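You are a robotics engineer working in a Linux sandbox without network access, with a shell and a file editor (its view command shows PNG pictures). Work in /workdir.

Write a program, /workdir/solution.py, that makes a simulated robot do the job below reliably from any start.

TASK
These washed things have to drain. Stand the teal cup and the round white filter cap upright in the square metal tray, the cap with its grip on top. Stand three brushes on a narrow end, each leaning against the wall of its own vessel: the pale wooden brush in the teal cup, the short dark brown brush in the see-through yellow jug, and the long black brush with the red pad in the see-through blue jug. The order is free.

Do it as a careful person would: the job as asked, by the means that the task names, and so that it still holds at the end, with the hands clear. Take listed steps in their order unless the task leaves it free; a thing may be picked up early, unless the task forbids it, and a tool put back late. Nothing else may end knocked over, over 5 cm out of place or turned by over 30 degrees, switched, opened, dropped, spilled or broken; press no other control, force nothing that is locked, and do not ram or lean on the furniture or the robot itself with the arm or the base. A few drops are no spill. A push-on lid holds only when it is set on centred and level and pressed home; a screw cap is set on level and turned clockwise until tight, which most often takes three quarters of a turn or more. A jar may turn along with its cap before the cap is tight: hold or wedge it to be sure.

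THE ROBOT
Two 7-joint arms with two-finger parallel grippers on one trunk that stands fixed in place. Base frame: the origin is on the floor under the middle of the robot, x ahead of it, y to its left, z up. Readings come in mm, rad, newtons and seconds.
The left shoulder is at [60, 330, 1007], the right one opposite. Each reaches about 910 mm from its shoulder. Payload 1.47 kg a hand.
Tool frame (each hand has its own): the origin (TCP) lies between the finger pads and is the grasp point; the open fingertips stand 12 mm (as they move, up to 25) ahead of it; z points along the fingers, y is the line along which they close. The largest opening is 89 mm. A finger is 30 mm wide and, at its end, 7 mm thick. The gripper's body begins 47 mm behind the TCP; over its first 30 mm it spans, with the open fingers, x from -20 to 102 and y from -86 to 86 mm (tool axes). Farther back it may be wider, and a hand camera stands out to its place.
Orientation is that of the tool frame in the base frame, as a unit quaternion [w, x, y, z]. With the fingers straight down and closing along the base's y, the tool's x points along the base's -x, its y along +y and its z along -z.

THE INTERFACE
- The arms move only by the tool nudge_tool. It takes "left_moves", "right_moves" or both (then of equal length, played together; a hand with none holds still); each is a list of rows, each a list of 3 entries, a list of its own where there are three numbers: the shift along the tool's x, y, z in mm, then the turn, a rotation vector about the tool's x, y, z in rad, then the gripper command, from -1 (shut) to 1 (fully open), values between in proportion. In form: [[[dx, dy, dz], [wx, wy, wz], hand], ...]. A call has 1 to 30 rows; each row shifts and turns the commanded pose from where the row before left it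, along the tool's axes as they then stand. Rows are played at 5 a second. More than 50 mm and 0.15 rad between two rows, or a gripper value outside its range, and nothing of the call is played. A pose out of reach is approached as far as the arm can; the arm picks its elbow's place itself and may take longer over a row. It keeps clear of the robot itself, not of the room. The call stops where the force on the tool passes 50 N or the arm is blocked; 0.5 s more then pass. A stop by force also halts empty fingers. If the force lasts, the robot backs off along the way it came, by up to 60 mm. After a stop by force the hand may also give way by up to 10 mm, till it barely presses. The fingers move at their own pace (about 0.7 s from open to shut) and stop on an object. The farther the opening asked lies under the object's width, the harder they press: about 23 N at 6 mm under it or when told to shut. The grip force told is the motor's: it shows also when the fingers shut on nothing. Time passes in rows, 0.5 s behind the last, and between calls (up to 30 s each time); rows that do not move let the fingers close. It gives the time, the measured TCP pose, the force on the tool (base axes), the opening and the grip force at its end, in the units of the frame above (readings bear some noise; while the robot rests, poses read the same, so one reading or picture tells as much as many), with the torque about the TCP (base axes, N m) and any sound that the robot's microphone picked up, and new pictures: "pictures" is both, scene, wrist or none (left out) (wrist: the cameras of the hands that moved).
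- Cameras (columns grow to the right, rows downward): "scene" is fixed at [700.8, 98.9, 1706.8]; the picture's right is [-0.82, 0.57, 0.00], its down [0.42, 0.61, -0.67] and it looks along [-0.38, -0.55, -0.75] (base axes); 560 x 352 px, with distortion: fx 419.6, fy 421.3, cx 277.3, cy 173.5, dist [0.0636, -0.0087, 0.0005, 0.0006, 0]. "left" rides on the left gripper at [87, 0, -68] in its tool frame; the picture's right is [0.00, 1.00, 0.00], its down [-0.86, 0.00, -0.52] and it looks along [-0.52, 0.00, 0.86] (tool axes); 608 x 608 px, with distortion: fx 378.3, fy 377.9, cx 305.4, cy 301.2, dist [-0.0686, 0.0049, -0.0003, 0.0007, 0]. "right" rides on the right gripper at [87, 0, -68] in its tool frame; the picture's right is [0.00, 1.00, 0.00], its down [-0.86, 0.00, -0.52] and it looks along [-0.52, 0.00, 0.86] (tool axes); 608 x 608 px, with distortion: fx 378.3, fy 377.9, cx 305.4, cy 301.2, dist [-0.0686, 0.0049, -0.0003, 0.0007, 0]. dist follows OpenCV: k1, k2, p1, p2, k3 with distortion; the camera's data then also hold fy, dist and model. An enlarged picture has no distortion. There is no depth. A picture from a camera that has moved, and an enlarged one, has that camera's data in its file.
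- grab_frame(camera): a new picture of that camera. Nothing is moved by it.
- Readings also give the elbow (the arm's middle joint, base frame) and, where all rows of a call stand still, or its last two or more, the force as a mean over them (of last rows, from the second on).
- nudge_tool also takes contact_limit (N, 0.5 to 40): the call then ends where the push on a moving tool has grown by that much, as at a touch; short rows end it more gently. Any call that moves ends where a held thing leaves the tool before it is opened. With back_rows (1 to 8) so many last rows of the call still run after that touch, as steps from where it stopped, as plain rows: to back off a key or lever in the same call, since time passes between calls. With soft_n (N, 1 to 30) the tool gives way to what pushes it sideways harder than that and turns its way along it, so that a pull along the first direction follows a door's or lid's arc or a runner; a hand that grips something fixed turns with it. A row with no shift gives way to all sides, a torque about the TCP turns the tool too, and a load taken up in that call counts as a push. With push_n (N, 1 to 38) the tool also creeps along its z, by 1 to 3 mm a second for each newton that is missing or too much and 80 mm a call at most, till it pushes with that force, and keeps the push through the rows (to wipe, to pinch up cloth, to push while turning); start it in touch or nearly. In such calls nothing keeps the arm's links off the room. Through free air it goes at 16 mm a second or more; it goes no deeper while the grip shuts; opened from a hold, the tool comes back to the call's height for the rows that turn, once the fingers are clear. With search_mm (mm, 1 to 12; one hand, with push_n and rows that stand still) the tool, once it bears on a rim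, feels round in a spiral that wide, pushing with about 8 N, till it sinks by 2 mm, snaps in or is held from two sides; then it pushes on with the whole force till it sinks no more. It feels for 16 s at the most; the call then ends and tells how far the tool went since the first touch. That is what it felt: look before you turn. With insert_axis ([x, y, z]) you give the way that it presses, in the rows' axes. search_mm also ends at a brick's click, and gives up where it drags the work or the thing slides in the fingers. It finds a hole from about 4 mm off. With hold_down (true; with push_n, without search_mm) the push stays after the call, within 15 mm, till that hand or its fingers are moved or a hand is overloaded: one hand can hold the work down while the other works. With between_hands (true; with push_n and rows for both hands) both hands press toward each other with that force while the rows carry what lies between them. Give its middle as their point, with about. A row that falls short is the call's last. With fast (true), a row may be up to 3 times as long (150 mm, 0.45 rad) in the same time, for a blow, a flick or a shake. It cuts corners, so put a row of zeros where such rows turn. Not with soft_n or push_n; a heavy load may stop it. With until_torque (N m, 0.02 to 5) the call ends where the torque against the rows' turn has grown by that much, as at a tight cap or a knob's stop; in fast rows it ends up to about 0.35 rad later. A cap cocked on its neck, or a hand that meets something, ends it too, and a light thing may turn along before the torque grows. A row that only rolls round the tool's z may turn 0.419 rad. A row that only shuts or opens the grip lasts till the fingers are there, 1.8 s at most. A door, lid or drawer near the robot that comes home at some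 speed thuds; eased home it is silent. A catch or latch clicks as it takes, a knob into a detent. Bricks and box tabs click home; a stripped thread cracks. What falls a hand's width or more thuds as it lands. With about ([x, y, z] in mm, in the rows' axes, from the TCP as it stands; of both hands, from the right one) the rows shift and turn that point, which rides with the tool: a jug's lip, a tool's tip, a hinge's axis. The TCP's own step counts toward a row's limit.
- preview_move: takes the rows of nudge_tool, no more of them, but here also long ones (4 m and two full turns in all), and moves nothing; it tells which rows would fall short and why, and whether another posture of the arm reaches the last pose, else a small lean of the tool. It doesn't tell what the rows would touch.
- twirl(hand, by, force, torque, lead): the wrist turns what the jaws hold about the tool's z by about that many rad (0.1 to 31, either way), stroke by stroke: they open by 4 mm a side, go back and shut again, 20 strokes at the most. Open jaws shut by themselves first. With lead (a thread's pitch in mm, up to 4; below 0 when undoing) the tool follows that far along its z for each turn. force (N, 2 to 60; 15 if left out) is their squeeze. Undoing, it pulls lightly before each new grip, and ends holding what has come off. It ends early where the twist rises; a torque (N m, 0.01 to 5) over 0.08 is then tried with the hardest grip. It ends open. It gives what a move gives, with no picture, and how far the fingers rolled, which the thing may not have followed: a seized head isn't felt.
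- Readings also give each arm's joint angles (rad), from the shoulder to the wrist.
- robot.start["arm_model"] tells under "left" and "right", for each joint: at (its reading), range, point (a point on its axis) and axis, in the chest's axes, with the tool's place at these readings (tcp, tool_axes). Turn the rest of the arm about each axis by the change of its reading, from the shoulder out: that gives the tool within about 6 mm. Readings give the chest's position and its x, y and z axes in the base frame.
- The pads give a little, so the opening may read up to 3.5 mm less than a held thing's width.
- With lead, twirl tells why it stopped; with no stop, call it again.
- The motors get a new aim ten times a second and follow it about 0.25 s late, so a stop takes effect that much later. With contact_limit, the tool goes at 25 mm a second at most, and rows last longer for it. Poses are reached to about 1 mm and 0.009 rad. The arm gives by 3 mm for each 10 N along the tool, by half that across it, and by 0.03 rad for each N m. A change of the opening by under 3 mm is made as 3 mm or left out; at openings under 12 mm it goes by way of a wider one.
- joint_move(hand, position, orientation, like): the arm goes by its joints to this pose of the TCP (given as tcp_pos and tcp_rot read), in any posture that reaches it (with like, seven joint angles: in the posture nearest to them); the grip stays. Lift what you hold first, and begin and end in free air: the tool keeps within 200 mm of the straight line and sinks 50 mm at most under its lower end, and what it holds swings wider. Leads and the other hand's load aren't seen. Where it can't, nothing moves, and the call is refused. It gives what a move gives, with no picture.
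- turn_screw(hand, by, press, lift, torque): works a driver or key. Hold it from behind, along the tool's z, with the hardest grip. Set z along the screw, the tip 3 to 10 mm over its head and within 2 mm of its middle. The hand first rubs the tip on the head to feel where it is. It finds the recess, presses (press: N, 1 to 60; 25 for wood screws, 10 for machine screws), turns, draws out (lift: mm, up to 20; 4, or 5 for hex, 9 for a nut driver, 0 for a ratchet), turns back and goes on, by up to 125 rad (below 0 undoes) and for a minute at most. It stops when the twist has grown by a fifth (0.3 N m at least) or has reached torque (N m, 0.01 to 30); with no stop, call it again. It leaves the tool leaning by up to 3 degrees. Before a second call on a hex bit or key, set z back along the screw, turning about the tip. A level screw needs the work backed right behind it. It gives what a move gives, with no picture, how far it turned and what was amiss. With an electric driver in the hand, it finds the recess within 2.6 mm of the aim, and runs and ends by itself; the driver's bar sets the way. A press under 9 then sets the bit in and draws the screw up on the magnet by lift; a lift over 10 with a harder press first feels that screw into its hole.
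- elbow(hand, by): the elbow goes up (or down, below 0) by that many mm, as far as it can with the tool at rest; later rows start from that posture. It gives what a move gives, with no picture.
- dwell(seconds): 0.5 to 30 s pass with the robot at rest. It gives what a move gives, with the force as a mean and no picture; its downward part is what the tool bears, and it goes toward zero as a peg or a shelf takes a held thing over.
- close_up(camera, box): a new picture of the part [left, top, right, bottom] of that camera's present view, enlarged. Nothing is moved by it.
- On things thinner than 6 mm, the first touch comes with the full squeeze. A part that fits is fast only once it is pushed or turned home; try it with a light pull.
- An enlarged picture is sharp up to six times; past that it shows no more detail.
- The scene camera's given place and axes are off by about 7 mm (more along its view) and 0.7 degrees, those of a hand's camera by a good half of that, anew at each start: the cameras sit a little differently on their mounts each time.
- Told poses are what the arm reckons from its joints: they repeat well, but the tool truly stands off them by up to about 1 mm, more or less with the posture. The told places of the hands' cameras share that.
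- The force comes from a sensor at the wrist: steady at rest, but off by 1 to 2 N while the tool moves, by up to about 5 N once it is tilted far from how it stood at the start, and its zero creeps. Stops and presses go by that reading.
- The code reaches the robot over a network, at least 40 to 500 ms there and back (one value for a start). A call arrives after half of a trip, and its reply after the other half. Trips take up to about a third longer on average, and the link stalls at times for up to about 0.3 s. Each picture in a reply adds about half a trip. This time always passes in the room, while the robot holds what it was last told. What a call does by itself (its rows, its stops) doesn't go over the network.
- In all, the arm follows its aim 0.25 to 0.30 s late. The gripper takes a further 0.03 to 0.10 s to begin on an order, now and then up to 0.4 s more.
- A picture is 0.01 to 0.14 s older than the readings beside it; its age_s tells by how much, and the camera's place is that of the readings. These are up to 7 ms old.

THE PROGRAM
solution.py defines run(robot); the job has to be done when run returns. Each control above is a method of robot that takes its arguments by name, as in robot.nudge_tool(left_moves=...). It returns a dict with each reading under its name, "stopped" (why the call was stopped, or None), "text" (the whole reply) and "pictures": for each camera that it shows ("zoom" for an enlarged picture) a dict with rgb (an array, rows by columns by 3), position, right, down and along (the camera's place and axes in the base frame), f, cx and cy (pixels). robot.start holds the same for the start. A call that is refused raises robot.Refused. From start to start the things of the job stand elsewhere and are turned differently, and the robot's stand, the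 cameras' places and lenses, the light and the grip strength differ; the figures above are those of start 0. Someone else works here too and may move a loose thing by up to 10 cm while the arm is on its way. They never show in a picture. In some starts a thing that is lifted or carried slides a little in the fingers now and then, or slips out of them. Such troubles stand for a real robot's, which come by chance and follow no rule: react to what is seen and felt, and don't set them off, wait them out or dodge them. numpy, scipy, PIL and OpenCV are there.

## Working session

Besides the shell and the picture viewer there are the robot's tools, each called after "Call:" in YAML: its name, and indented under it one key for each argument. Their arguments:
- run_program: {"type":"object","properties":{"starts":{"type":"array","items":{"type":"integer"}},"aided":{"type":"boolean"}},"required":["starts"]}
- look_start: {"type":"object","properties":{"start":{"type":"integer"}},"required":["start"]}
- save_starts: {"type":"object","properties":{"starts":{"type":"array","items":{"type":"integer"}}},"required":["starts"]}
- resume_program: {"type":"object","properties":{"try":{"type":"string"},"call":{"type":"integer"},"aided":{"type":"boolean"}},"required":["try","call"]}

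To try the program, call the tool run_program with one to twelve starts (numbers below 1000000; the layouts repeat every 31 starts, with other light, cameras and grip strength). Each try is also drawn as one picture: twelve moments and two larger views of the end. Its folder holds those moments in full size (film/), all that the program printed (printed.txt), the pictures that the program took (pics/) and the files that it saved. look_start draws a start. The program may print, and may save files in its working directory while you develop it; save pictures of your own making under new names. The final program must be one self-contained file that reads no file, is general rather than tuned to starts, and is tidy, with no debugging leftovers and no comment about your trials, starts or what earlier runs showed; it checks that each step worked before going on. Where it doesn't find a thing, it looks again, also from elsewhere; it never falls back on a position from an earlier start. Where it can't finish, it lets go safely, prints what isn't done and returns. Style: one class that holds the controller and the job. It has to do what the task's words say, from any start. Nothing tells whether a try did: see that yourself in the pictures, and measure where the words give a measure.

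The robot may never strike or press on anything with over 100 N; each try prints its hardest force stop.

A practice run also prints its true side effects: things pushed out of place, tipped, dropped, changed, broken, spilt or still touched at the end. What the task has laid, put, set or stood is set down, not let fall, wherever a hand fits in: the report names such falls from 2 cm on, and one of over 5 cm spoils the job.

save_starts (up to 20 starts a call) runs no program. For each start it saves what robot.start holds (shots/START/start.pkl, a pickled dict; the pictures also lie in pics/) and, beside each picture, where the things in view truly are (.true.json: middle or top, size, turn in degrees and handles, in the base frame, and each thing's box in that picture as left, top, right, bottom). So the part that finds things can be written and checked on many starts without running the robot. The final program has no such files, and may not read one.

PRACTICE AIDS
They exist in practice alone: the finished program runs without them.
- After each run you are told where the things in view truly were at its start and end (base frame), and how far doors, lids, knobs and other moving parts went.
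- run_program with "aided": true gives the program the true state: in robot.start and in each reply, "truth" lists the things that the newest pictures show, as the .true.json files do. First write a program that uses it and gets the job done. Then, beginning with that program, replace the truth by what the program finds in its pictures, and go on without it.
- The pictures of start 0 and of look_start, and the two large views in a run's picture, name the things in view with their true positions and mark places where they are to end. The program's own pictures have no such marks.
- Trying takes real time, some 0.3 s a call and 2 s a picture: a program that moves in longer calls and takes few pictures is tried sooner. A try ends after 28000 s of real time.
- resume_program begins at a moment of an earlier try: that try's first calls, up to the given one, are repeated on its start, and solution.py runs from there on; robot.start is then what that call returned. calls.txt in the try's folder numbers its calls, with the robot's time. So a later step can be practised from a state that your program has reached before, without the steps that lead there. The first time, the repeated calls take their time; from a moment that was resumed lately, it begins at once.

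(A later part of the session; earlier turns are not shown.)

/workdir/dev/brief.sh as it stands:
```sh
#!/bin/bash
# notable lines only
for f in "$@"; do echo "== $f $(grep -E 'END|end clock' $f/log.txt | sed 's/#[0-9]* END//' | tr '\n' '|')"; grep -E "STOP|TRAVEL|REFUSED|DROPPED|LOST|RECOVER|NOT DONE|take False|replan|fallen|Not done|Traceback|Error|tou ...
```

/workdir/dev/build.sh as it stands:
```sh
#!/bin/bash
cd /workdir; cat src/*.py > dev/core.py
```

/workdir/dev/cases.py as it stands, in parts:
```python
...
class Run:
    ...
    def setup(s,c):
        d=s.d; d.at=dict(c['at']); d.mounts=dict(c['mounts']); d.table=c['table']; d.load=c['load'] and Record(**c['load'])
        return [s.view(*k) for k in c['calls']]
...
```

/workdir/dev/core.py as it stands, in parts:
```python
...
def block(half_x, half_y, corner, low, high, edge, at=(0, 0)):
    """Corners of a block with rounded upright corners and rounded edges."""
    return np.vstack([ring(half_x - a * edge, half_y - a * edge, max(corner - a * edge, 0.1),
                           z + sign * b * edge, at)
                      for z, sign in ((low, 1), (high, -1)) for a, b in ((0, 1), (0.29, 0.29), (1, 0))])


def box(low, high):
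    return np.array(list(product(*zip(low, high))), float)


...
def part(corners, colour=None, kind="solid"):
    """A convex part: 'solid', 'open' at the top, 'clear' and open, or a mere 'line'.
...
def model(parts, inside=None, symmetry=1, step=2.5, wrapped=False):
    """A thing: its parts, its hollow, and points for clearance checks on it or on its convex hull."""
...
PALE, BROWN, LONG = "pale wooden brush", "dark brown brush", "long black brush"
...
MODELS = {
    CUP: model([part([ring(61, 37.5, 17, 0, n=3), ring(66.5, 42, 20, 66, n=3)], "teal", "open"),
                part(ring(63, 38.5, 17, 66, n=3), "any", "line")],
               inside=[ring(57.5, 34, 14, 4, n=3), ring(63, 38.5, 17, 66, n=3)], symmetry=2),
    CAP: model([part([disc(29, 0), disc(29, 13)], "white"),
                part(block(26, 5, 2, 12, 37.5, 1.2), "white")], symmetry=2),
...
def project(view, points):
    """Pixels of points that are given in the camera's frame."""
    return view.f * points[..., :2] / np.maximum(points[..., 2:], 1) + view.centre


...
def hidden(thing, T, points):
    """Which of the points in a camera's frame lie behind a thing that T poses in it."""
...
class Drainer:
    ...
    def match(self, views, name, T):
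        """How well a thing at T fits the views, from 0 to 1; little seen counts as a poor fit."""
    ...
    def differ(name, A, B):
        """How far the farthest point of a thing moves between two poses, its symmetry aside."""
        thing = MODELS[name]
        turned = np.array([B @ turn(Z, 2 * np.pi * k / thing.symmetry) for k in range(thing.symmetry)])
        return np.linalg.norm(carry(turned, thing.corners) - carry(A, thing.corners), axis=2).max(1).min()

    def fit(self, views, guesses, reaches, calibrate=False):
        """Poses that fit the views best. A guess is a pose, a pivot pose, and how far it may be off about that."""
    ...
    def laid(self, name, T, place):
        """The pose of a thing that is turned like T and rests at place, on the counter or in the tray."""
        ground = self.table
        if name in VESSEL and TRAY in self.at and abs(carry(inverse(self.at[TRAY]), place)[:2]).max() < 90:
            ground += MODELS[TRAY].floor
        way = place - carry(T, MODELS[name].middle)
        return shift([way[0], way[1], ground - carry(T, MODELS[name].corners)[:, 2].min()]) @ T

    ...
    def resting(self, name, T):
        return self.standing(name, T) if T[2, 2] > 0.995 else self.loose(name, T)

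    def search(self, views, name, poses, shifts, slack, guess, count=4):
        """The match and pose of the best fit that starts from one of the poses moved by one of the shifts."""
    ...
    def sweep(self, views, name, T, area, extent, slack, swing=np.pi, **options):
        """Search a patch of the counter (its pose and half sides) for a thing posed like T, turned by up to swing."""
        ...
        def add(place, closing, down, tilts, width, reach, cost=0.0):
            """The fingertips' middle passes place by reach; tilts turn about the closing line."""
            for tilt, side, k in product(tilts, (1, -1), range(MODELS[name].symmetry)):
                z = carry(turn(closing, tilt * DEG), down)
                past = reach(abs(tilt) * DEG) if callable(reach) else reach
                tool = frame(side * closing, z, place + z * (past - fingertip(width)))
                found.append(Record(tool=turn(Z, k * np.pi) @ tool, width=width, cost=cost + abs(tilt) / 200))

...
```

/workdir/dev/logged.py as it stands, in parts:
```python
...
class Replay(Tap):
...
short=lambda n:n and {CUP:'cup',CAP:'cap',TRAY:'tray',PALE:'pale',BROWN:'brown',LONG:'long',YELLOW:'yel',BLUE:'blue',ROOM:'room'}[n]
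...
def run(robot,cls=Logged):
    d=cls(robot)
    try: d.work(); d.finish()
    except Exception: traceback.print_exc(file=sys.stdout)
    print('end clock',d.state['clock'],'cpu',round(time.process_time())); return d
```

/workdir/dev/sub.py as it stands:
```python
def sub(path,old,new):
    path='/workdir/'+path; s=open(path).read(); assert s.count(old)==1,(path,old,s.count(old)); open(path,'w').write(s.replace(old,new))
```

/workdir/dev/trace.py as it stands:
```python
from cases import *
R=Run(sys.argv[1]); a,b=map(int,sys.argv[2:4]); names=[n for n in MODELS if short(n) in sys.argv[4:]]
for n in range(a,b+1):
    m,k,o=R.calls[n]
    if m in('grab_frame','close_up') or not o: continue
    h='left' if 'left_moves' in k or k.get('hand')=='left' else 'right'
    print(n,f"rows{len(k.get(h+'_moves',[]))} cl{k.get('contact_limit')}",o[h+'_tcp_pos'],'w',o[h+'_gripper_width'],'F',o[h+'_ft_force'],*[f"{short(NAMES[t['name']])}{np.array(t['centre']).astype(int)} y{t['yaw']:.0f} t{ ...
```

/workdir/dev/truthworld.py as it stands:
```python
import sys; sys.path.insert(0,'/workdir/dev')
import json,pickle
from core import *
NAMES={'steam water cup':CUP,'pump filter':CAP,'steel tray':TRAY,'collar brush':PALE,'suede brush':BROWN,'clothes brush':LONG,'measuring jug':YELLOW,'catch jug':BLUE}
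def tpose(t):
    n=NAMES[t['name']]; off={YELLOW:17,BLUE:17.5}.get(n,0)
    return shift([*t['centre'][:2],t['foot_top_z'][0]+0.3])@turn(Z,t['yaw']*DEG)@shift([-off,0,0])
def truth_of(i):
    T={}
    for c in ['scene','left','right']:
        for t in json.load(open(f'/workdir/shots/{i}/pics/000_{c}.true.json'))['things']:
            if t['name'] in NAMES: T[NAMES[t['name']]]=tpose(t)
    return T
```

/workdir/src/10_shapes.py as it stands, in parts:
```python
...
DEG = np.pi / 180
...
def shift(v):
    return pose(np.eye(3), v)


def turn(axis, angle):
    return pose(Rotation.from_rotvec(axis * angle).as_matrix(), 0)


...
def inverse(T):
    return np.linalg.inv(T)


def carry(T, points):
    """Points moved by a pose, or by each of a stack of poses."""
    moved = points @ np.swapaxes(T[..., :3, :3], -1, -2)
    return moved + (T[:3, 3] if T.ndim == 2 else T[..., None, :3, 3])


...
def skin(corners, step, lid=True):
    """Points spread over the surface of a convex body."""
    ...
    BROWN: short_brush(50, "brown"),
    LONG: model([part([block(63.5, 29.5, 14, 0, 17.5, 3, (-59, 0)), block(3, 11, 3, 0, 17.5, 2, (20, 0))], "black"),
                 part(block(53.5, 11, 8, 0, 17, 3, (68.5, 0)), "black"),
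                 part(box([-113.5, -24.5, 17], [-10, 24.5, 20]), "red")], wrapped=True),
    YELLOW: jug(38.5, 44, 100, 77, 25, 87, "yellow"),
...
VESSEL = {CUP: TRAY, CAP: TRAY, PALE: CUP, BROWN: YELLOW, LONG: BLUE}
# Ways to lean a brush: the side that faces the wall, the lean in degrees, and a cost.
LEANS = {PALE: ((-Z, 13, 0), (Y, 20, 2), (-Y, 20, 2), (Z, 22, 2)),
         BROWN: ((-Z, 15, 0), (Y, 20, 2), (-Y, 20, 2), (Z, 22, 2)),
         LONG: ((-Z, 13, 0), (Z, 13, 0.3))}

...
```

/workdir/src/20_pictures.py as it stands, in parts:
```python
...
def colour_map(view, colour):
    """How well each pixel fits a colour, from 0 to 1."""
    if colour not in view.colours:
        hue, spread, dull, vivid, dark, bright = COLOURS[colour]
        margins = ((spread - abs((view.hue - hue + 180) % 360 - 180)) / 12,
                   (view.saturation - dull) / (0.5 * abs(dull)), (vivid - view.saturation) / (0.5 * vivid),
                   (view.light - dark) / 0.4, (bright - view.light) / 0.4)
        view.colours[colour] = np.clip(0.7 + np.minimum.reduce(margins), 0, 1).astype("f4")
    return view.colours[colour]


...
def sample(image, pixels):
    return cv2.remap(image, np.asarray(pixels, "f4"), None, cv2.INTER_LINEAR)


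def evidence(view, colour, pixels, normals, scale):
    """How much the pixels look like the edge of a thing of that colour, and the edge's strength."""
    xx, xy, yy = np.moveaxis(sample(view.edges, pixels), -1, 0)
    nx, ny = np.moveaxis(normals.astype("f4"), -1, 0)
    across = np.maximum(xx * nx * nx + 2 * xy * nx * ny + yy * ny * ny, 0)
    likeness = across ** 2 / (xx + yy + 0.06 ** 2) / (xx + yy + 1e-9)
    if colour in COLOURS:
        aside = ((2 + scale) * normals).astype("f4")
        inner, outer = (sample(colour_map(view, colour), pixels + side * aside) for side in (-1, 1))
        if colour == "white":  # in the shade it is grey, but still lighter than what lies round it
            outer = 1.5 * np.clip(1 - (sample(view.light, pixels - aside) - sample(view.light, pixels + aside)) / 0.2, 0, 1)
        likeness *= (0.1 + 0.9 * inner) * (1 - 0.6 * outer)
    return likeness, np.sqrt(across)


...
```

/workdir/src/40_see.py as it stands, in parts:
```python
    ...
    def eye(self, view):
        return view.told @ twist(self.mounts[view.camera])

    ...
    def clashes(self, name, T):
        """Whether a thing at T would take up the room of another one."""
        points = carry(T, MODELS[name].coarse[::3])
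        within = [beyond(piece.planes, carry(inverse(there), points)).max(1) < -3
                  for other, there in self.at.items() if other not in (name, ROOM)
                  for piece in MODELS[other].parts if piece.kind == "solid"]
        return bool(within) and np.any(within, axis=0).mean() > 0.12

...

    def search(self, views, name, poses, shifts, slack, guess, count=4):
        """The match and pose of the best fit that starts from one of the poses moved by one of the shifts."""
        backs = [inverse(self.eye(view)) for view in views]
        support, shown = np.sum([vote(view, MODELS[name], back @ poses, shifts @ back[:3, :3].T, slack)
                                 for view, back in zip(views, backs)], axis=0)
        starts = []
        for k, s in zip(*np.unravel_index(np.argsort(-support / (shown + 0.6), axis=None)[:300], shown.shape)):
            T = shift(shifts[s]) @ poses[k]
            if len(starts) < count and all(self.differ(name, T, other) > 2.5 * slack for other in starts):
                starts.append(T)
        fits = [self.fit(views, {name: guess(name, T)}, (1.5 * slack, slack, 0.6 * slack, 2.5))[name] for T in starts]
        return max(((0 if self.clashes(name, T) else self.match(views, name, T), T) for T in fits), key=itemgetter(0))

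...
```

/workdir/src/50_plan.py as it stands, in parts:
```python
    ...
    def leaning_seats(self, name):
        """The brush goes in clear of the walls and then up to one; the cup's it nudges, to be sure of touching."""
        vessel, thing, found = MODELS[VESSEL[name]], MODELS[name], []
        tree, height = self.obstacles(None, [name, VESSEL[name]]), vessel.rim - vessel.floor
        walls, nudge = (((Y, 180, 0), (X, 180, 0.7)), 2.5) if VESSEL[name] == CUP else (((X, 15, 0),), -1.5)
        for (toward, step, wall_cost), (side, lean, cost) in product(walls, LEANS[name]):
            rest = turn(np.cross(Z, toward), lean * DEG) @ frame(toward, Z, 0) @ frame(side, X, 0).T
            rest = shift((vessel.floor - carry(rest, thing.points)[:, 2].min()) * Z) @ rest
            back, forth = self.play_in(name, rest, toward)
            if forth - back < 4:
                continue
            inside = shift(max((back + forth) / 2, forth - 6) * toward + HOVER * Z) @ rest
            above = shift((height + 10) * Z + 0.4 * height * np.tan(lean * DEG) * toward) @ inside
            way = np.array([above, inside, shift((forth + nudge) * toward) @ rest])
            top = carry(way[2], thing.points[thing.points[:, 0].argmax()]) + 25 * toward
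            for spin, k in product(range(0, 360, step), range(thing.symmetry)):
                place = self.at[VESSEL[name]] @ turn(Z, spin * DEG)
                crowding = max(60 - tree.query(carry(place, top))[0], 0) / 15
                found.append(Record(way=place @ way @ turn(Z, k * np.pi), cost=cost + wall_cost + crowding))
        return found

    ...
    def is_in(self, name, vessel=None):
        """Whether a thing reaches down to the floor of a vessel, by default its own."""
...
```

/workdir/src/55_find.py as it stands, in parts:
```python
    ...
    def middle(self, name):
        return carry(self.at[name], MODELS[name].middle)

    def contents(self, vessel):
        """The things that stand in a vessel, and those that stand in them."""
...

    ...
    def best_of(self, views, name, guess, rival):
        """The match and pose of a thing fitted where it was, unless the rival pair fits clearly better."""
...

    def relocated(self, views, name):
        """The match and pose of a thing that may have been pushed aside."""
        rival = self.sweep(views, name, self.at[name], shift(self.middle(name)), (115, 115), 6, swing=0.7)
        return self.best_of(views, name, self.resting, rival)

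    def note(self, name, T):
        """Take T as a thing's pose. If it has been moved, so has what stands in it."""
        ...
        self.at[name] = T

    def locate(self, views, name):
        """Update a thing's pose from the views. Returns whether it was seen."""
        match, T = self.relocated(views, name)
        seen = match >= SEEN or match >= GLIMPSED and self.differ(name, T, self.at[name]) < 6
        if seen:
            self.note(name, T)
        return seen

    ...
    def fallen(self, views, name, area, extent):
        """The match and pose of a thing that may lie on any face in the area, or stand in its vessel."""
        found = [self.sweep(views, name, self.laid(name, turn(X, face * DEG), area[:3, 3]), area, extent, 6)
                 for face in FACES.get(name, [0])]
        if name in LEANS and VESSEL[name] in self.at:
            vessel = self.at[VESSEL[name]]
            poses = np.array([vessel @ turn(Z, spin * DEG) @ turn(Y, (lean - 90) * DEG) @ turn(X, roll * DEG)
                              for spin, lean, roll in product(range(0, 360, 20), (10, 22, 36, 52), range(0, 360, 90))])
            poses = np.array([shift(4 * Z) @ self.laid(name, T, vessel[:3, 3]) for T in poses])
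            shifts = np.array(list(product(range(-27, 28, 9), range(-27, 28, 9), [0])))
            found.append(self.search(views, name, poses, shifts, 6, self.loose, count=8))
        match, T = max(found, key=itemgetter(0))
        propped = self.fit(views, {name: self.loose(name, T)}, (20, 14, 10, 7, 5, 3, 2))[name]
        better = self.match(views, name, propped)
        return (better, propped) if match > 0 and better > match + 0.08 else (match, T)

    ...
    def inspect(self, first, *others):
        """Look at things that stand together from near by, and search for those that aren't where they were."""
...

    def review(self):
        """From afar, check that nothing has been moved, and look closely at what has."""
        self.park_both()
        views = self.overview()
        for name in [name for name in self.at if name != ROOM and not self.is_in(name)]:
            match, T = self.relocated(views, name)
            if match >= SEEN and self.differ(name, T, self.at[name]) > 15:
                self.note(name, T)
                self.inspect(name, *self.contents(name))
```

```bash
cd /workdir && ls runs | tail -28 | tr '\n' ' '; N=10 dev/brief.sh runs/017_start* | grep -v APPLIED | cut -c1-200; echo; for f in runs/017_start*; do grep -hE "counter found|survey" $f/log.txt | cut -c1-45 | tr '\n' ' '; echo; done; echo; cat runs/017_start213/printed.txt runs/017_start213/log.txt; tail -3 runs/017_start213/calls.txt | cut -c1-200; free -m; dmesg 2>/dev/null | tail -5
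```

```text
013_start25 013_start5 014_start17 014_start18 014_start25 014_start5 015_start100 015_start101 015_start102 015_start103 015_start104 015_start105 015_start106 015_start107 015_start108 015_start109 017_start200 017_start203 017_start205 017_start206 017_start207 017_start208 017_start209 017_start210 017_start211 017_start212 017_start213 017_start214 == runs/017_start200  pale est L12b F2 G3 true L13b F1 G1| brown est L14b F-1 G2 true L17b F0 G3| long est L13b F-2 G0 true L13b F1 G3|end clock 598.6 cpu 248|
== runs/017_start203  pale est L13b F1 G-0 true L13b F-0 G0| brown est L13b F-1 G2 true L14b F-0 G3| long est L16k F1 G1 true L28k F0 G-1|end clock 574.6 cpu 269|
#38    see cup rs m0.71 mv64.6 e(0,5,1)
#38   take False
== runs/017_start205  pale est L12b F2 G-0 true L13b F1 G-1| brown est L16b F-1 G0 true L18b F1 G1| long est L14k F1 G-3 true L14k F1 G-1|end clock 589.9 cpu 258|
== runs/017_start206  pale est L13b F1 G-0 true L14b F-0 G-0| brown est L16b F-5 G-1 true L17b F0 G1| long est L16k F1 G-2 true L16k F1 G-1|end clock 543.1 cpu 248|
== runs/017_start207  pale est L13b F3 G0 true L13b F1 G0| brown est L15b F-2 G2 true L17b F0 G-1| long est L13b F-3 G-3 true L13b F1 G1|end clock 773.9 cpu 280|
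#108    STOP right stopped in row 5 (right hand): the held thing left the tool; the commanded pose is now the measured one [0.1, -0.3, -0.9]
#108    TRAVEL right stopped in row 5 (right hand): the held thing left the tool; the commanded pose is now the measured one
#110  RECOVER pale
#120    fallen pale 0.73 e(0,1,3)
#120   DROPPED at call 108 [ 579.9 -160.1   90.6]
#120   put pale NOT DONE
#130    see pale rs m0.46 mv101.2 e(0,-0,3)
#138   take False
#150    STOP right stopped in row 4 (right hand): the held thing left the tool; the commanded pose is now the measured one [0.3, -0.1, -0.6]
#152  RECOVER pale
== runs/017_start208  pale est L12b F2 G1 true L13b F1 G1| brown est L15b F0 G3 true L16b F0 G1| long est L15k F0 G-1 true L15k F1 G1|end clock 598.1 cpu 253|
#135    see brown ls m0.62 mv76.2 e(-1,1,1)
#135   take False
== runs/017_start209  pale est L12b F1 G-0 true L13b F1 G-1| brown est L16b F-0 G1 true L18b F1 G2| long est L15b F1 G-2 true L15k F0 G-23|end clock 750.9 cpu 280|
#194  RECOVER long
#202    fallen long 0.42 e(2,-1,-1) tilt 90/90
#202   put long NOT DONE
== runs/017_start210  pale est L13b F-1 G-1 true L13b F1 G0| brown est L15b F-1 G0 true L16b F1 G1| long est L14b F0 G-0 true L14b F1 G2|end clock 536.6 cpu 247|
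#67    see cap rs m0.32 mv10.2 e(-9,-3,1)
== runs/017_start211  pale est L12b F3 G0 true L13b F1 G-0| brown est L16b F-0 G1 true L16b F1 G4| long est L14k F0 G-3 true L14k F1 G0|end clock 669.5 cpu 258|
#173 PLAN brown left ->None cost 2.0 tilt 25 of brown
#200   put brown NOT DONE
== runs/017_start212  pale est L10b F2 G-1 true L13b F1 G-0| brown est L15b F-1 G1 true L16b F0 G2| long est L14k F0 G-2 true L14k F-0 G1|end clock 619.9 cpu 254|
#42    see cup rs m0.81 mv30.9 e(0,-0,-1)
#42   take False
#46    see cap sss m0.40 mv117.1 e(7,111,-1)
#52    see cap srr m0.75 mv117.3 e(-1,-0,-1)
#83    see cap sss m0.31 mv116.9 e(8,111,-1)
#89    see cap srr m0.76 mv116.9 e(-1,-0,-1)
== runs/017_start213 
== runs/017_start214  pale est L13b F1 G3 true L14b F-0 G1| brown est L13b F-2 G3 true L15b F-0 G3| long est L14k F0 G2 true L14k F1 G2|end clock 575.9 cpu 248|
#142    see brown ls m0.36 mv10.1 e(-0,-1,2) tilt 81/79
#142   replan left ->yel cost 1.9 tilt 34

#16 counter found #47 survey table 899.8 room moved 9 0.01 room 
#5 counter found #35 survey table 893.7 room moved 18 0.02 roo 
#6 counter found #36 survey table 905.1 room moved 19 0.03 roo 
#6 counter found #35 survey table 897.6 room moved 13 0.01 roo 
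#5 counter found #36 survey table 897.6 room moved 12 0.01 roo 
#6 counter found #37 survey table 903.0 room moved 20 0.02 roo 
#6 counter found #39 survey table 904.4 room moved 17 0.00 roo 
#5 counter found #30 survey table 894.2 room moved 26 0.02 roo 
#16 counter found #47 survey table 893.2 room moved 9 0.02 room 
#6 counter found #39 survey table 901.2 room moved 27 0.02 roo 
#6 counter found 
#6 counter found #36 survey table 912.1 room moved 31 0.03 roo 

#6 counter found
32 96.2 s grab_frame
33 99.4 s nudge_tool
34 101.3 s joint_move
               total        used        free      shared  buff/cache   available
Mem:            3984         297        3753          13         114        3686
Swap:              0           0           0
```

```bash
cd /workdir && ls -l --time-style=full-iso runs/017_start*/log.txt runs/017_start213/* | awk '{print $5,$7,$9}' | cut -c1-80; nproc; cd dev; cat > replay.py <<'EOF'
import os; os.environ['OMP_NUM_THREADS']='1'; os.environ['OPENBLAS_NUM_THREADS']='1'
import logged,sys,cProfile,pstats,resource
pr=cProfile.Profile(); pr.enable(); logged.run(logged.Replay('/workdir/runs/'+sys.argv[1])); pr.disable()
print('maxrss MB',resource.getrusage(0).ru_maxrss/1000)
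pstats.Stats(pr).sort_stats('tottime').print_stats(8)
EOF
time python replay.py 017_start213 2>&1 | cut -c1-170 | tail -32
```

```text
4441 08:10:25.194979796 runs/017_start200/log.txt
4535 08:07:24.314972166 runs/017_start203/log.txt
4495 08:08:01.670973742 runs/017_start205/log.txt
4586 08:07:29.406972381 runs/017_start206/log.txt
5612 08:14:25.262989921 runs/017_start207/log.txt
4595 08:08:48.514975718 runs/017_start208/log.txt
5551 08:14:07.770989183 runs/017_start209/log.txt
4618 08:06:13.670969187 runs/017_start210/log.txt
4939 08:13:09.018986705 runs/017_start211/log.txt
5127 08:10:39.206980387 runs/017_start212/log.txt
7827045 07:24:41.142864056 runs/017_start213/calls.pkl
698 00:00:00.000000000 runs/017_start213/calls.txt
1618307 00:00:00.000000000 runs/017_start213/film.png
17 07:21:24.790855774 runs/017_start213/log.txt
17 07:21:24.790855774 runs/017_start213/log.txt
0 07:20:52.613244695 runs/017_start213/printed.txt
239 07:20:52.271102770 runs/017_start213/solution.py
4637 08:08:14.854974298 runs/017_start214/log.txt
  
  
  
287757 00:00:00.000000000 00_0s.png
276874 00:00:00.000000000 01_7s.png
276276 00:00:00.000000000 02_15s.png
263926 00:00:00.000000000 03_23s.png
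276294 00:00:00.000000000 04_29s.png
274601 00:00:00.000000000 05_37s.png
276806 00:00:00.000000000 06_44s.png
272025 00:00:00.000000000 07_73s.png
265831 00:00:00.000000000 08_80s.png
276865 00:00:00.000000000 09_91s.png
276610 00:00:00.000000000 10_99s.png
291120 00:00:00.000000000 11_101s.png
  
  
  
267 00:00:00.000000000 000_left.json
537382 00:00:00.000000000 000_left.png
273 00:00:00.000000000 000_right.json
550912 00:00:00.000000000 000_right.png
272 00:00:00.000000000 000_scene.json
321745 00:00:00.000000000 000_scene.png
272 00:00:00.000000000 008_scene.json
322741 00:00:00.000000000 008_scene.png
195 00:00:00.000000000 009_zoom.json
309675 00:00:00.000000000 009_zoom.png
194 00:00:00.000000000 010_zoom.json
305208 00:00:00.000000000 010_zoom.png
194 00:00:00.000000000 011_zoom.json
291815 00:00:00.000000000 011_zoom.png
276 00:00:00.000000000 013_left.json
556115 00:00:00.000000000 013_left.png
278 00:00:00.000000000 016_left.json
542074 00:00:00.000000000 016_left.png
280 00:00:00.000000000 020_right.json
577086 00:00:00.000000000 020_right.png
278 00:00:00.000000000 023_right.json
555230 00:00:00.000000000 023_right.png
279 00:00:00.000000000 025_right.json
549674 00:00:00.000000000 025_right.png
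276 00:00:00.000000000 030_left.json
509605 00:00:00.000000000 030_left.png
279 00:00:00.000000000 034_left.json
506609 00:00:00.000000000 034_left.png
280 00:00:00.000000000 040_right.json
557807 00:00:00.000000000 040_right.png
280 00:00:00.000000000 042_right.json
559062 00:00:00.000000000 042_right.png
2
       ~~~~~~~~~~~^^^^^^^^^^^^^^^^^^^^^^^^^^^^^^^^^^^^^^^^^^^
  File "/workdir/dev/logged.py", line 67, in travel
    r=super().travel(h,*a)
  File "/workdir/dev/core.py", line 700, in travel
    stop = self.play(hand, poses[1:] + [goal], still=2)
  File "/workdir/dev/logged.py", line 71, in play
    r=super().play(h,*a,**k)
  File "/workdir/dev/core.py", line 626, in play
    self.state = self.robot.nudge_tool(**{hand + "_moves": rows}, **options)
                 ~~~~~~~~~~~~~~~~~~~~~^^^^^^^^^^^^^^^^^^^^^^^^^^^^^^^^^^^^^^
  File "/workdir/dev/logged.py", line 28, in call
    s.n+=1; m0,k0,o=pickle.load(s.f); assert m0==m,(s.n,m0,m)
                    ~~~~~~~~~~~^^^^^
EOFError: Ran out of input
end clock 101.3 cpu 35
maxrss MB 450.268
         11166020 function calls (11112902 primitive calls) in 34.107 seconds

   Ordered by: internal time
   List reduced from 533 to 8 due to restriction <8>

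   ncalls  tottime  percall  cumtime  percall filename:lineno(function)
       53    4.730    0.089   16.289    0.307 /workdir/dev/core.py:414(vote)
   460797    3.547    0.000    3.547    0.000 {method 'reduce' of 'numpy.ufunc' objects}
    19452    2.717    0.000    7.504    0.000 /workdir/dev/core.py:377(hidden)
    24766    2.591    0.000    2.591    0.000 {remap}
    22492    2.053    0.000    2.053    0.000 /workdir/dev/core.py:332(project)
    17262    1.945    0.000    5.002    0.000 /workdir/dev/core.py:356(outline)
     8296    1.148    0.000    5.559    0.001 /workdir/dev/core.py:341(evidence)
     1587    1.129    0.001    1.315    0.001 /workdir/dev/core.py:574(gaps)


real	0m35.015s
user	0m34.239s
sys	0m0.498s
```

```bash
cd /workdir && sed -n '/PLAN long/,$p' runs/017_start209/log.txt | grep -E "long|blue|grip" | cut -c1-110 | head -40; echo;  sed -n '/PLAN long/,$p' runs/017_start203/log.txt | grep -E "long|grip" | cut -c1-110
```

```text
#165 PLAN long left ->blue cost 1.0 tilt 62 of long
#168    see long ls m0.31 mv4.9 e(3,1,0)
#172    see long ls m0.33 mv3.7 e(1,-0,0)
#173    grip 0 -> 45.2 27.6N
#177    see long ls m0.28 rival0.32@13 mv2.1 e(-2,-0,1) tilt 78/78
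#177    load long prior m0.27 e(-2,-1,1) tilt 78/78 
#177    see blue ls m0.49 mv0.9 e(1,0,1)
#181    see long ls m0.28 rival0.29@8 mv1.6 e(-2,0,1) tilt 77/77
#181    load long prior m0.28 e(-1,-1,1) tilt 77/77 
#181    see blue ls m0.43 mv1.9 e(1,-2,1)
#184    grip 67 -> 67.2 0.1N touch=True dz3.0
#185  inspect blue long
#194    see blue sll m0.51 mv3.0 e(-1,1,1)
#194    see long sll m0.09 rival0.21@43 mv6.6 e(22,-16,1) tilt 75/90
#194  RECOVER long
#202    see long srrr m0.11 rival0.16@38 mv7.3 e(22,-16,1) tilt 76/90
#202    fallen long 0.42 e(2,-1,-1) tilt 90/90
#202   put long NOT DONE
#205 PLAN long left ->blue cost 0.9 tilt 88 of long
#208    see long ls m0.52 mv3.8 e(3,-3,-2) tilt 91/90
#212    see long ls m0.39 rival0.38@7 mv5.4 e(2,-3,-3) tilt 92/90
#213    grip 0 -> 45.6 28.0N
#217    see long ls m0.36 mv1.1 e(4,-3,-2) tilt 77/103
#217    load long prior m0.34 e(3,-3,-1) tilt 77/103 
#217    see blue ls m0.53 mv1.9 e(1,1,1)
#221    see long ls m0.33 mv1.6 e(3,-3,-1) tilt 78/103
#221    load long prior m0.32 e(4,-3,-1) tilt 77/103 
#221    see blue ls m0.45 mv2.5 e(0,-1,1)
#224    grip 68 -> 67.6 0.2N touch=True dz-1.3
#225  inspect blue long
#233    see blue sll m0.51 mv6.3 e(2,-1,1)
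#233    see long sll m0.42 mv6.8 e(2,-2,3) tilt 75/105
#233   put long done
#250  inspect blue long
#257    see blue sll m0.50 mv0.2 e(2,-1,1)
#257    see long sll m0.42 mv0.3 e(1,-2,3) tilt 75/105
#257 END long est L15b F1 G-2 true L15k F0 G-23

#168 PLAN long right ->blue cost 1.2 tilt 88 of long
#171    see long rs m0.31 mv1.6 e(1,-0,1)
#175    see long rs m0.31 mv0.2 e(1,-0,1)
#176    grip 0 -> 45.2 27.7N
#180    see long rs m0.42 mv1.6 e(-0,-0,1) tilt 104/103
#180    load long prior m0.36 e(-0,-0,1) tilt 103/103 
#184    see long rs m0.42 mv0.5 e(-0,-1,1) tilt 103/103
#184    load long prior m0.39 e(-0,-1,1) tilt 103/103 
#187    grip 67 -> 67.3 0.1N touch=True dz1.3
#188  inspect blue long
#196    see long srr m0.16 rival0.19@30 mv4.8 e(1,1,10) tilt 104/118
#196   put long done
#213  inspect blue long
#220    see long srr m0.18 rival0.22@10 mv4.4 e(2,1,10) tilt 106/118
#220 END long est L16k F1 G1 true L28k F0 G-1
```

```bash
cd /workdir/dev && python trace.py 017_start209 178 188 long blue; python trace.py 017_start203 182 190 long blue; python cases.py 017_start209:194:long 017_start203:196:long 017_start209:181:long
```

```text
178 rows1 clNone [788.0, -4.7, 1226.7] w 45.2 F [-0.5, 2.1, -2.3] long[ 795   -7 1163] y-36 t77 blue[782   9 961] y0 t0 
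179 rows15 cl5 [777.4, 0.7, 1105.5] w 45.2 F [-0.8, 1.9, -2.1] long[ 784   -2 1042] y-34 t77 blue[782   9 961] y0 t0 
182 rows4 clNone [783.1, -3.8, 1103.5] w 45.2 F [-0.6, 2.3, -2.2] long[ 791   -7 1040] y-34 t78 blue[782   9 961] y0 t1 
183 rows24 cl3 [783.6, -5.1, 1093.4] w 45.2 F [-0.9, 2.0, -0.8] long[ 791   -8 1030] y-34 t78 blue[783   8 961] y2 t1 STOP
184 rows2 clNone [784.0, -4.6, 1093.3] w 67.2 F [-0.3, 2.3, -1.2] long[ 767    7 1030] y-26 t90 blue[782   8 961] y2 t0 
185 rows8 clNone [736.8, 21.2, 1122.3] w 67.2 F [-0.7, 2.1, -1.5] long[ 767    7 1030] y152 t90 blue[782   8 961] y2 t0 
186 rows17 clNone [330.0, 329.0, 1233.6] w 67.2 F [-0.3, 0.7, -0.3] long[ 767    7 1030] y152 t90 blue[782   8 961] y2 t0 
187 rows0 clNone [329.8, 330.1, 1234.7] w 67.2 F [-0.3, 0.4, 0.1] long[ 767    7 1030] y152 t90 blue[782   8 961] y2 t0 
182 rows15 cl5 [743.3, -71.1, 1086.8] w 45.2 F [0.7, -0.3, -0.7] long[ 774  -56 1032] y-156 t103 blue[801 -65 950] y-81 t0 
185 rows3 clNone [740.1, -73.5, 1083.6] w 45.2 F [0.7, -0.3, -0.9] long[ 771  -58 1029] y-155 t103 blue[801 -65 950] y-81 t0 
186 rows24 cl3 [740.1, -73.3, 1071.7] w 45.2 F [0.8, -0.4, 0.8] long[ 771  -58 1017] y-156 t103 blue[801 -65 950] y-81 t0 STOP
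187 rows2 clNone [740.1, -73.3, 1071.9] w 67.3 F [0.7, -0.6, -0.2] long[ 771  -60 1008] y-152 t118 blue[802 -65 950] y-81 t0 
188 rows7 clNone [685.0, -97.9, 1073.0] w 67.3 F [0.9, -0.6, -0.1] long[ 771  -60 1008] y-152 t118 blue[802 -65 950] y-81 t0 
189 rows18 clNone [328.7, -328.3, 1223.6] w 67.3 F [0.3, -0.5, -0.3] long[ 772  -62 1008] y-150 t118 blue[802 -65 950] y-81 t0 
```

View /workdir/viz/a.png

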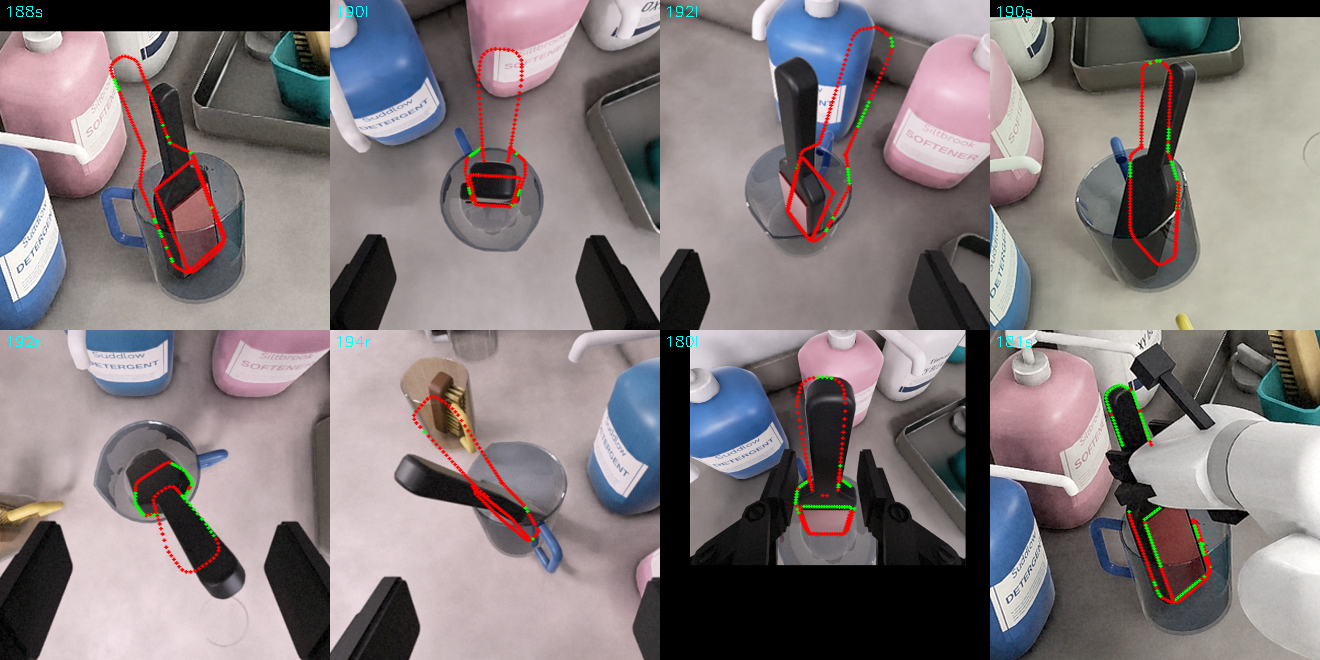

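```bash
cd /workdir/dev && cat > fitlong.py <<'EOF'
from cases import *
import core
data=[]
for f in ['209','203','205','210','212','214']:
    R=Run('017_start'+f); seen=set()
    for c in R.cases:
        if c['name']!=LONG or c['result'][0]<.25 or all(k[1]=='scene' for k in c['calls']) or len(seen)>4: continue
        if f=='209' and c['n']>200: continue
        seen.add(c['n']); V=R.setup(c)
        for v in V: del v.rgb
        data.append((R.d,c,V))
    del R.calls
def make(p):
    hw0,hw1,e,nx,nw,head,sh,th,cr,px0,px1,pw,pz=p
    return model([part([block((sh+122.5)/2, head, cr, 0, th, 3, ((sh-122.5)/2, 0)), block(3, nw, 3, 0, th, 2, (nx, 0))], "black"),
                 part([block(6, hw0, 5.5, 0, 17, e, (nx, 0)),block(10, hw1, 7, 0, 17, e, (112, 0))], "black"),
                 part(box([px0, -pw, 17], [px1, pw, pz]), "red")], wrapped=True,step=12)
def score(p):
    MODELS[LONG]=make(p); out=[]
    for d,c,V in data:
        d.at=dict(c['at']); d.mounts=dict(c['mounts']); d.table=c['table']; T=c['result'][1]
        T=d.fit(V,{LONG:d.resting(LONG,T)},(3,2))[LONG]; out.append(d.match(V,LONG,T))
    return np.mean(out),np.array(out)
p=np.array([11,11,3,20,11,29.5,4.5,17.5,14,-113.5,-10,24.5,20]); st=np.array([1.5,1,1,4,1.5,.7,4,.7,3,1.5,1.5,1,.7]); b,o=score(p); print(b,o)
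for it in range(3):
    for k in range(len(p)):
        for s in (1,-1):
            imp=False
            while True:
                q=p.copy(); q[k]+=s*st[k]; v,oo=score(q)
                if v>b+.0005: p,b,o,imp=q,v,oo,True
                else: break
            if imp: break
    print(b,p,flush=True); st*=.6
print(o)
EOF
time python fitlong.py
```

```text
0.43702967836579115 [0.3 0.3 0.3 0.3 0.3 0.3 0.5 0.4 0.6 0.5 0.7 0.6 0.5 0.3 0.3 0.5 0.5 0.5 0.4 0.4 0.5 0.4 0.5 0.4 0.4 0.5 0.4 0.5]
0.4507459428891719 [  11.    11.     2.    16.    11.    29.5    4.5   18.2   14.  -115.   -11.5   24.5   20. ]
0.45552029514633074 [  11.    11.     2.6   13.6   11.    29.5    4.5   17.8   14.  -114.1  -11.5   24.5   20. ]
0.4587436973669446 [  10.5   11.4    2.6   13.6   11.    29.5    4.5   17.8   14.  -114.1  -12.    24.5   20. ]
[0.3 0.3 0.3 0.3 0.3 0.3 0.5 0.5 0.6 0.5 0.7 0.6 0.6 0.3 0.3 0.5 0.5 0.5 0.5 0.4 0.6 0.4 0.5 0.4 0.4 0.5 0.5 0.5]
real	1m9.739s
user	1m9.237s
sys	0m0.673s
```

```bash
cd /workdir && PYTHONPATH=dev python - <<'EOF'
from sub import sub
p='src/10_shapes.py'
sub(p,'''block(3, 11, 3, 0, 17.5, 2, (20, 0))], "black"),
                 part(block(53.5, 11, 8, 0, 17, 3, (68.5, 0)), "black"),
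                 part(box([-113.5, -24.5, 17], [-10, 24.5, 20]), "red")]''','''block(3, 11, 3, 0, 17.5, 2, (15, 0))], "black"),
                 part(block(56, 11, 7, 0, 17, 2.6, (66, 0)), "black"),
                 part(box([-114, -24.5, 17], [-12, 24.5, 20]), "red")]''')
sub(p,'PALE: ((-Z, 13, 0)','PALE: ((-Z, 14, 0)')
sub(p,'LONG: ((-Z, 13, 0), (Z, 13, 0.3))','LONG: ((-Z, 17, 0), (Z, 17, 0.2), (Z, 13, 1))')
p='src/50_plan.py'
sub(p,'(((X, 15, 0),), -1.5)','(((X, 15, 0),), -2.5)')
p='src/20_pictures.py'
sub(p,'''    """How well each pixel fits a colour, from 0 to 1."""''','''    """How well each pixel fits a colour, from 0 to 255."""''')
sub(p,'np.clip(0.7 + np.minimum.reduce(margins), 0, 1).astype("f4")','(255 * np.clip(0.7 + np.minimum.reduce(margins), 0, 1)).astype("u1")')
sub(p,'(sample(colour_map(view, colour), pixels + side * aside) for side in (-1, 1))','(sample(colour_map(view, colour), pixels + side * aside) / np.float32(255) for side in (-1, 1))')
p='src/55_find.py'
sub(p,'''        """The match and pose of a thing that may have been pushed aside."""
        rival = self.sweep(views, name, self.at[name], shift(self.middle(name)), (115, 115), 6, swing=0.7)
        return self.best_of(views, name, self.resting, rival)
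''','''        """The match and pose of a thing that may have been pushed aside, or have settled in its vessel."""
        if name in LEANS and self.is_in(name):
            rival = self.leaning(views, name, VESSEL[name])
        else:
            rival = self.sweep(views, name, self.at[name], shift(self.middle(name)), (115, 115), 6, swing=0.7)
        return self.best_of(views, name, self.resting, rival)
''')
sub(p,'''    def relocated(self''','''    def leaning(self, views, name, vessel):
        """The match and pose of a brush that stands or leans anyhow in a vessel."""
        there = self.at[vessel]
        poses = [there @ turn(Z, spin * DEG) @ turn(Y, (lean - 90) * DEG) @ turn(X, roll * DEG)
                 for spin, lean, roll in product(range(0, 360, 18), (2, 11, 19, 27, 37, 50), range(0, 360, 90))]
        poses = np.array([shift(MODELS[vessel].floor * Z) @ self.laid(name, T, there[:3, 3]) for T in poses])
        shifts = np.array(list(product(range(-36, 37, 9), range(-36, 37, 9), [0])))
        return self.search(views, name, poses, shifts, 6, self.loose, count=6)

    def relocated(self''')
sub(p,'''        if name in LEANS and VESSEL[name] in self.at:
            vessel = self.at[VESSEL[name]]
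            poses = np.array([vessel @ turn(Z, spin * DEG) @ turn(Y, (lean - 90) * DEG) @ turn(X, roll * DEG)
                              for spin, lean, roll in product(range(0, 360, 20), (10, 22, 36, 52), range(0, 360, 90))])
            poses = np.array([shift(4 * Z) @ self.laid(name, T, vessel[:3, 3]) for T in poses])
            shifts = np.array(list(product(range(-27, 28, 9), range(-27, 28, 9), [0])))
            found.append(self.search(views, name, poses, shifts, 6, self.loose, count=8))
''','''        if name in LEANS and VESSEL[name] in self.at:
            found.append(self.leaning(views, name, VESSEL[name]))
''')
sub(p,'''                self.note(name, T)
                self.inspect(name, *self.contents(name))''','''                self.inspect(name, *self.contents(name))''')
EOF
bash dev/build.sh; cd dev; cat > tlean.py <<'EOF'
from cases import *
from logged import terms,true_pose
for f in sys.argv[1:]:
    R=Run(f); d=R.d; out=[]
    for c in R.cases:
        n=c['name']; d.at=c['at']
        if n not in LEANS or c['load'] or not d.is_in(n) or len(c['calls'])<3: continue
        V=R.setup(c); t0=time.time(); rv=d.leaning(V,n,VESSEL[n]); m,T=d.best_of(V,n,d.resting,rv); t=c['truth'][n]
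        e=lambda T:np.linalg.norm(carry(T,MODELS[n].middle)-t['centre'])
        out.append(f"{short(n)} {m:.2f} e{e(T):.0f} t{np.arccos(T[2,2])/DEG-t['tilt']:.0f}"+(f" (rival {rv[0]:.2f} e{e(rv[1]):.0f})" if d.differ(n,T,rv[1])>8 else ''))
    print(f[-3:],' | '.join(out),f'{time.time()-t0:.1f}s',flush=True)
EOF
python tlean.py 017_start{200,203,205,206,207} > /tmp/a.txt 2>&1 & python tlean.py 017_start{208,209,210,211,212,214} > /tmp/b.txt 2>&1; wait; cat /tmp/a.txt /tmp/b.txt; (python offplan.py $(seq 0 15) > /tmp/a.txt 2>&1 &  python offplan.py $(seq 16 30) > /tmp/b.txt 2>&1; wait); cat /tmp/a.txt /tmp/b.txt | grep -oE "^[0-9]+|long\*? [lr][0-9.]+|LEFT" | tr '\n' ' '
```

```text
200 pale 0.65 e3 t1 | brown 0.53 e1 t3 | long 0.48 e3 t0 (rival 0.51 e4) | pale 0.66 e3 t1 | brown 0.53 e1 t3 | long 0.48 e3 t0 (rival 0.51 e4) 1.6s
203 pale 0.54 e2 t0 | brown 0.47 e1 t1 | long 0.60 e1 t0 | pale 0.55 e2 t0 | brown 0.48 e1 t1 | long 0.58 e1 t0 1.5s
205 pale 0.59 e2 t1 | brown 0.47 e2 t2 | long 0.51 e1 t0 | pale 0.57 e2 t1 | brown 0.48 e1 t2 | long 0.51 e1 t0 1.4s
206 pale 0.58 e3 t1 | brown 0.58 e2 t2 | long 0.51 e1 t-0 | pale 0.59 e3 t1 | brown 0.58 e4 t1 | long 0.52 e1 t-0 1.6s
207 pale 0.58 e4 t0 | brown 0.54 e3 t2 | long 0.47 e3 t0 (rival 0.54 e5) | pale 0.58 e5 t0 | brown 0.56 e2 t2 | long 0.47 e3 t0 (rival 0.54 e5) 1.6s
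208 pale 0.53 e1 t0 | brown 0.47 e1 t1 (rival 0.47 e18) | long 0.46 e2 t-0 | pale 0.57 e2 t1 | brown 0.48 e1 t1 (rival 0.48 e18) | long 0.45 e2 t-0 1.6s
209 pale 0.57 e2 t1 | brown 0.53 e1 t2 | long 0.41 e2 t0 | long 0.41 e3 t0 | long 0.42 e4 t-30 (rival 0.46 e2) | pale 0.58 e2 t1 | brown 0.53 e2 t2 (rival 0.52 e18) | long 0.42 e4 t-30 (rival 0.45 e2) 1.4s
210 pale 0.60 e1 t-0 | brown 0.51 e2 t2 (rival 0.52 e20) | long 0.48 e1 t-0 (rival 0.50 e3) | pale 0.62 e1 t-0 | brown 0.51 e2 t2 | long 0.48 e1 t-0 (rival 0.50 e3) 1.7s
211 pale 0.54 e3 t1 | long 0.50 e1 t-0 | brown 0.53 e2 t1 | pale 0.54 e4 t1 | brown 0.53 e2 t0 | long 0.49 e1 t-0 1.4s
212 pale 0.56 e2 t4 (rival 0.57 e14) | brown 0.54 e2 t1 (rival 0.53 e19) | long 0.50 e1 t0 (rival 0.52 e3) | pale 0.57 e2 t3 (rival 0.60 e18) | brown 0.54 e3 t1 | long 0.52 e1 t0 (rival 0.53 e2) 1.5s
214 pale 0.63 e3 t1 | brown 0.47 e2 t2 | long 0.53 e3 t0 | pale 0.63 e3 t1 | brown 0.48 e1 t2 | long 0.52 e3 t0 (rival 0.40 e4) 1.6s
0 long r1.0 1 long l1.2 2 long l1.2 3 long r1.3 4 long l1.2 5 long l1.3 6 long r1.4 7 long l1.2 8 long l1.1 9 long l1.3 10 long r1.3 11 long l1.2 12 long l1.4 13 long l1.2 14 long l1.2 15 long l1.5 16 long l1.2 17 long l1.2 18 long l1.7 19 long l1.2 20 long l1.2 21 long l1.0 22 long l1.2 23 long l1.1 24 long r0.9 25 long l1.1 26 long l1.2 27 long l1.2 28 long l1.3 29 long l1.2 30 long r1.2 
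```

```bash
cd /workdir && PYTHONPATH=dev python - <<'EOF'
from sub import sub
p='src/40_see.py'
sub(p,'''    def search(self''','''    def right_way(self, views, name, T):
        """A short brush's block looks alike from both sides: T, or T turned over if the bristles show there."""
        tufts = skin(MODELS[name].parts[1].corners, 5)

        def bristly(there):
            shades = [0]
            for view in views:
                seen = inverse(self.eye(view)) @ there
                points = carry(seen, tufts)
                shade = sample(colour_map(view, "tan") * view.free, project(view, points)[None])[0]
                shades.extend(shade[~hidden(MODELS[name], seen, points)])
            return np.mean(shades)

        return max(T, T @ shift(60 * Z) @ turn(X, np.pi), key=bristly)

    def search(self''')
sub(p,'''        return max(((0 if self.clashes(name, T) else self.match(views, name, T), T) for T in fits), key=itemgetter(0))''',
'''        if name in (PALE, BROWN):
            fits = [self.right_way(views, name, T) if abs(T[2, 2]) < 0.6 else T for T in fits]
        return max(((0 if self.clashes(name, T) else self.match(views, name, T), T) for T in fits), key=itemgetter(0))''')
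EOF
bash dev/build.sh; cd dev; cat > tway.py <<'EOF'
from cases import *
for f in sys.argv[1:]:
    R=Run(f); d=R.d; out=[]; done=set()
    for c in R.cases:
        n=c['name']; d.at=c['at']
        if n not in (PALE,BROWN) or n in done or c['load'] or not d.is_in(n) or len(c['calls'])<3: continue
        V=R.setup(c); T=c['result'][1]; tufts=skin(MODELS[n].parts[1].corners,5); done.add(n)
        def b(there):
            sh=[0]
            for v in V:
                s=inverse(d.eye(v))@there; P=carry(s,tufts); sh.extend(sample(colour_map(v,'tan')*v.free,project(v,P)[None])[0][~hidden(MODELS[n],s,P)])
            return np.mean(sh)
        out.append(f"{short(n)} {b(T):.0f}/{b(T@shift(60*Z)@turn(X,np.pi)):.0f}")
    print(f[-3:],*out,end=' | ')
EOF
python tway.py 017_start{200,203,205,206,207,208,209,210,211,212,214}
```

```text
200 pale 131/87 brown 199/37 | 203 pale 158/79 brown 217/101 | 205 pale 188/134 brown 206/50 | 206 pale 170/93 brown 212/41 | 207 pale 164/72 brown 233/132 | 208 pale 161/98 brown 201/99 | 209 pale 167/93 brown 225/108 | 210 pale 168/76 brown 221/108 | 211 pale 179/121 brown 235/78 | 212 pale 53/67 brown 220/125 | 214 pale 158/104 brown 207/124 | 
```

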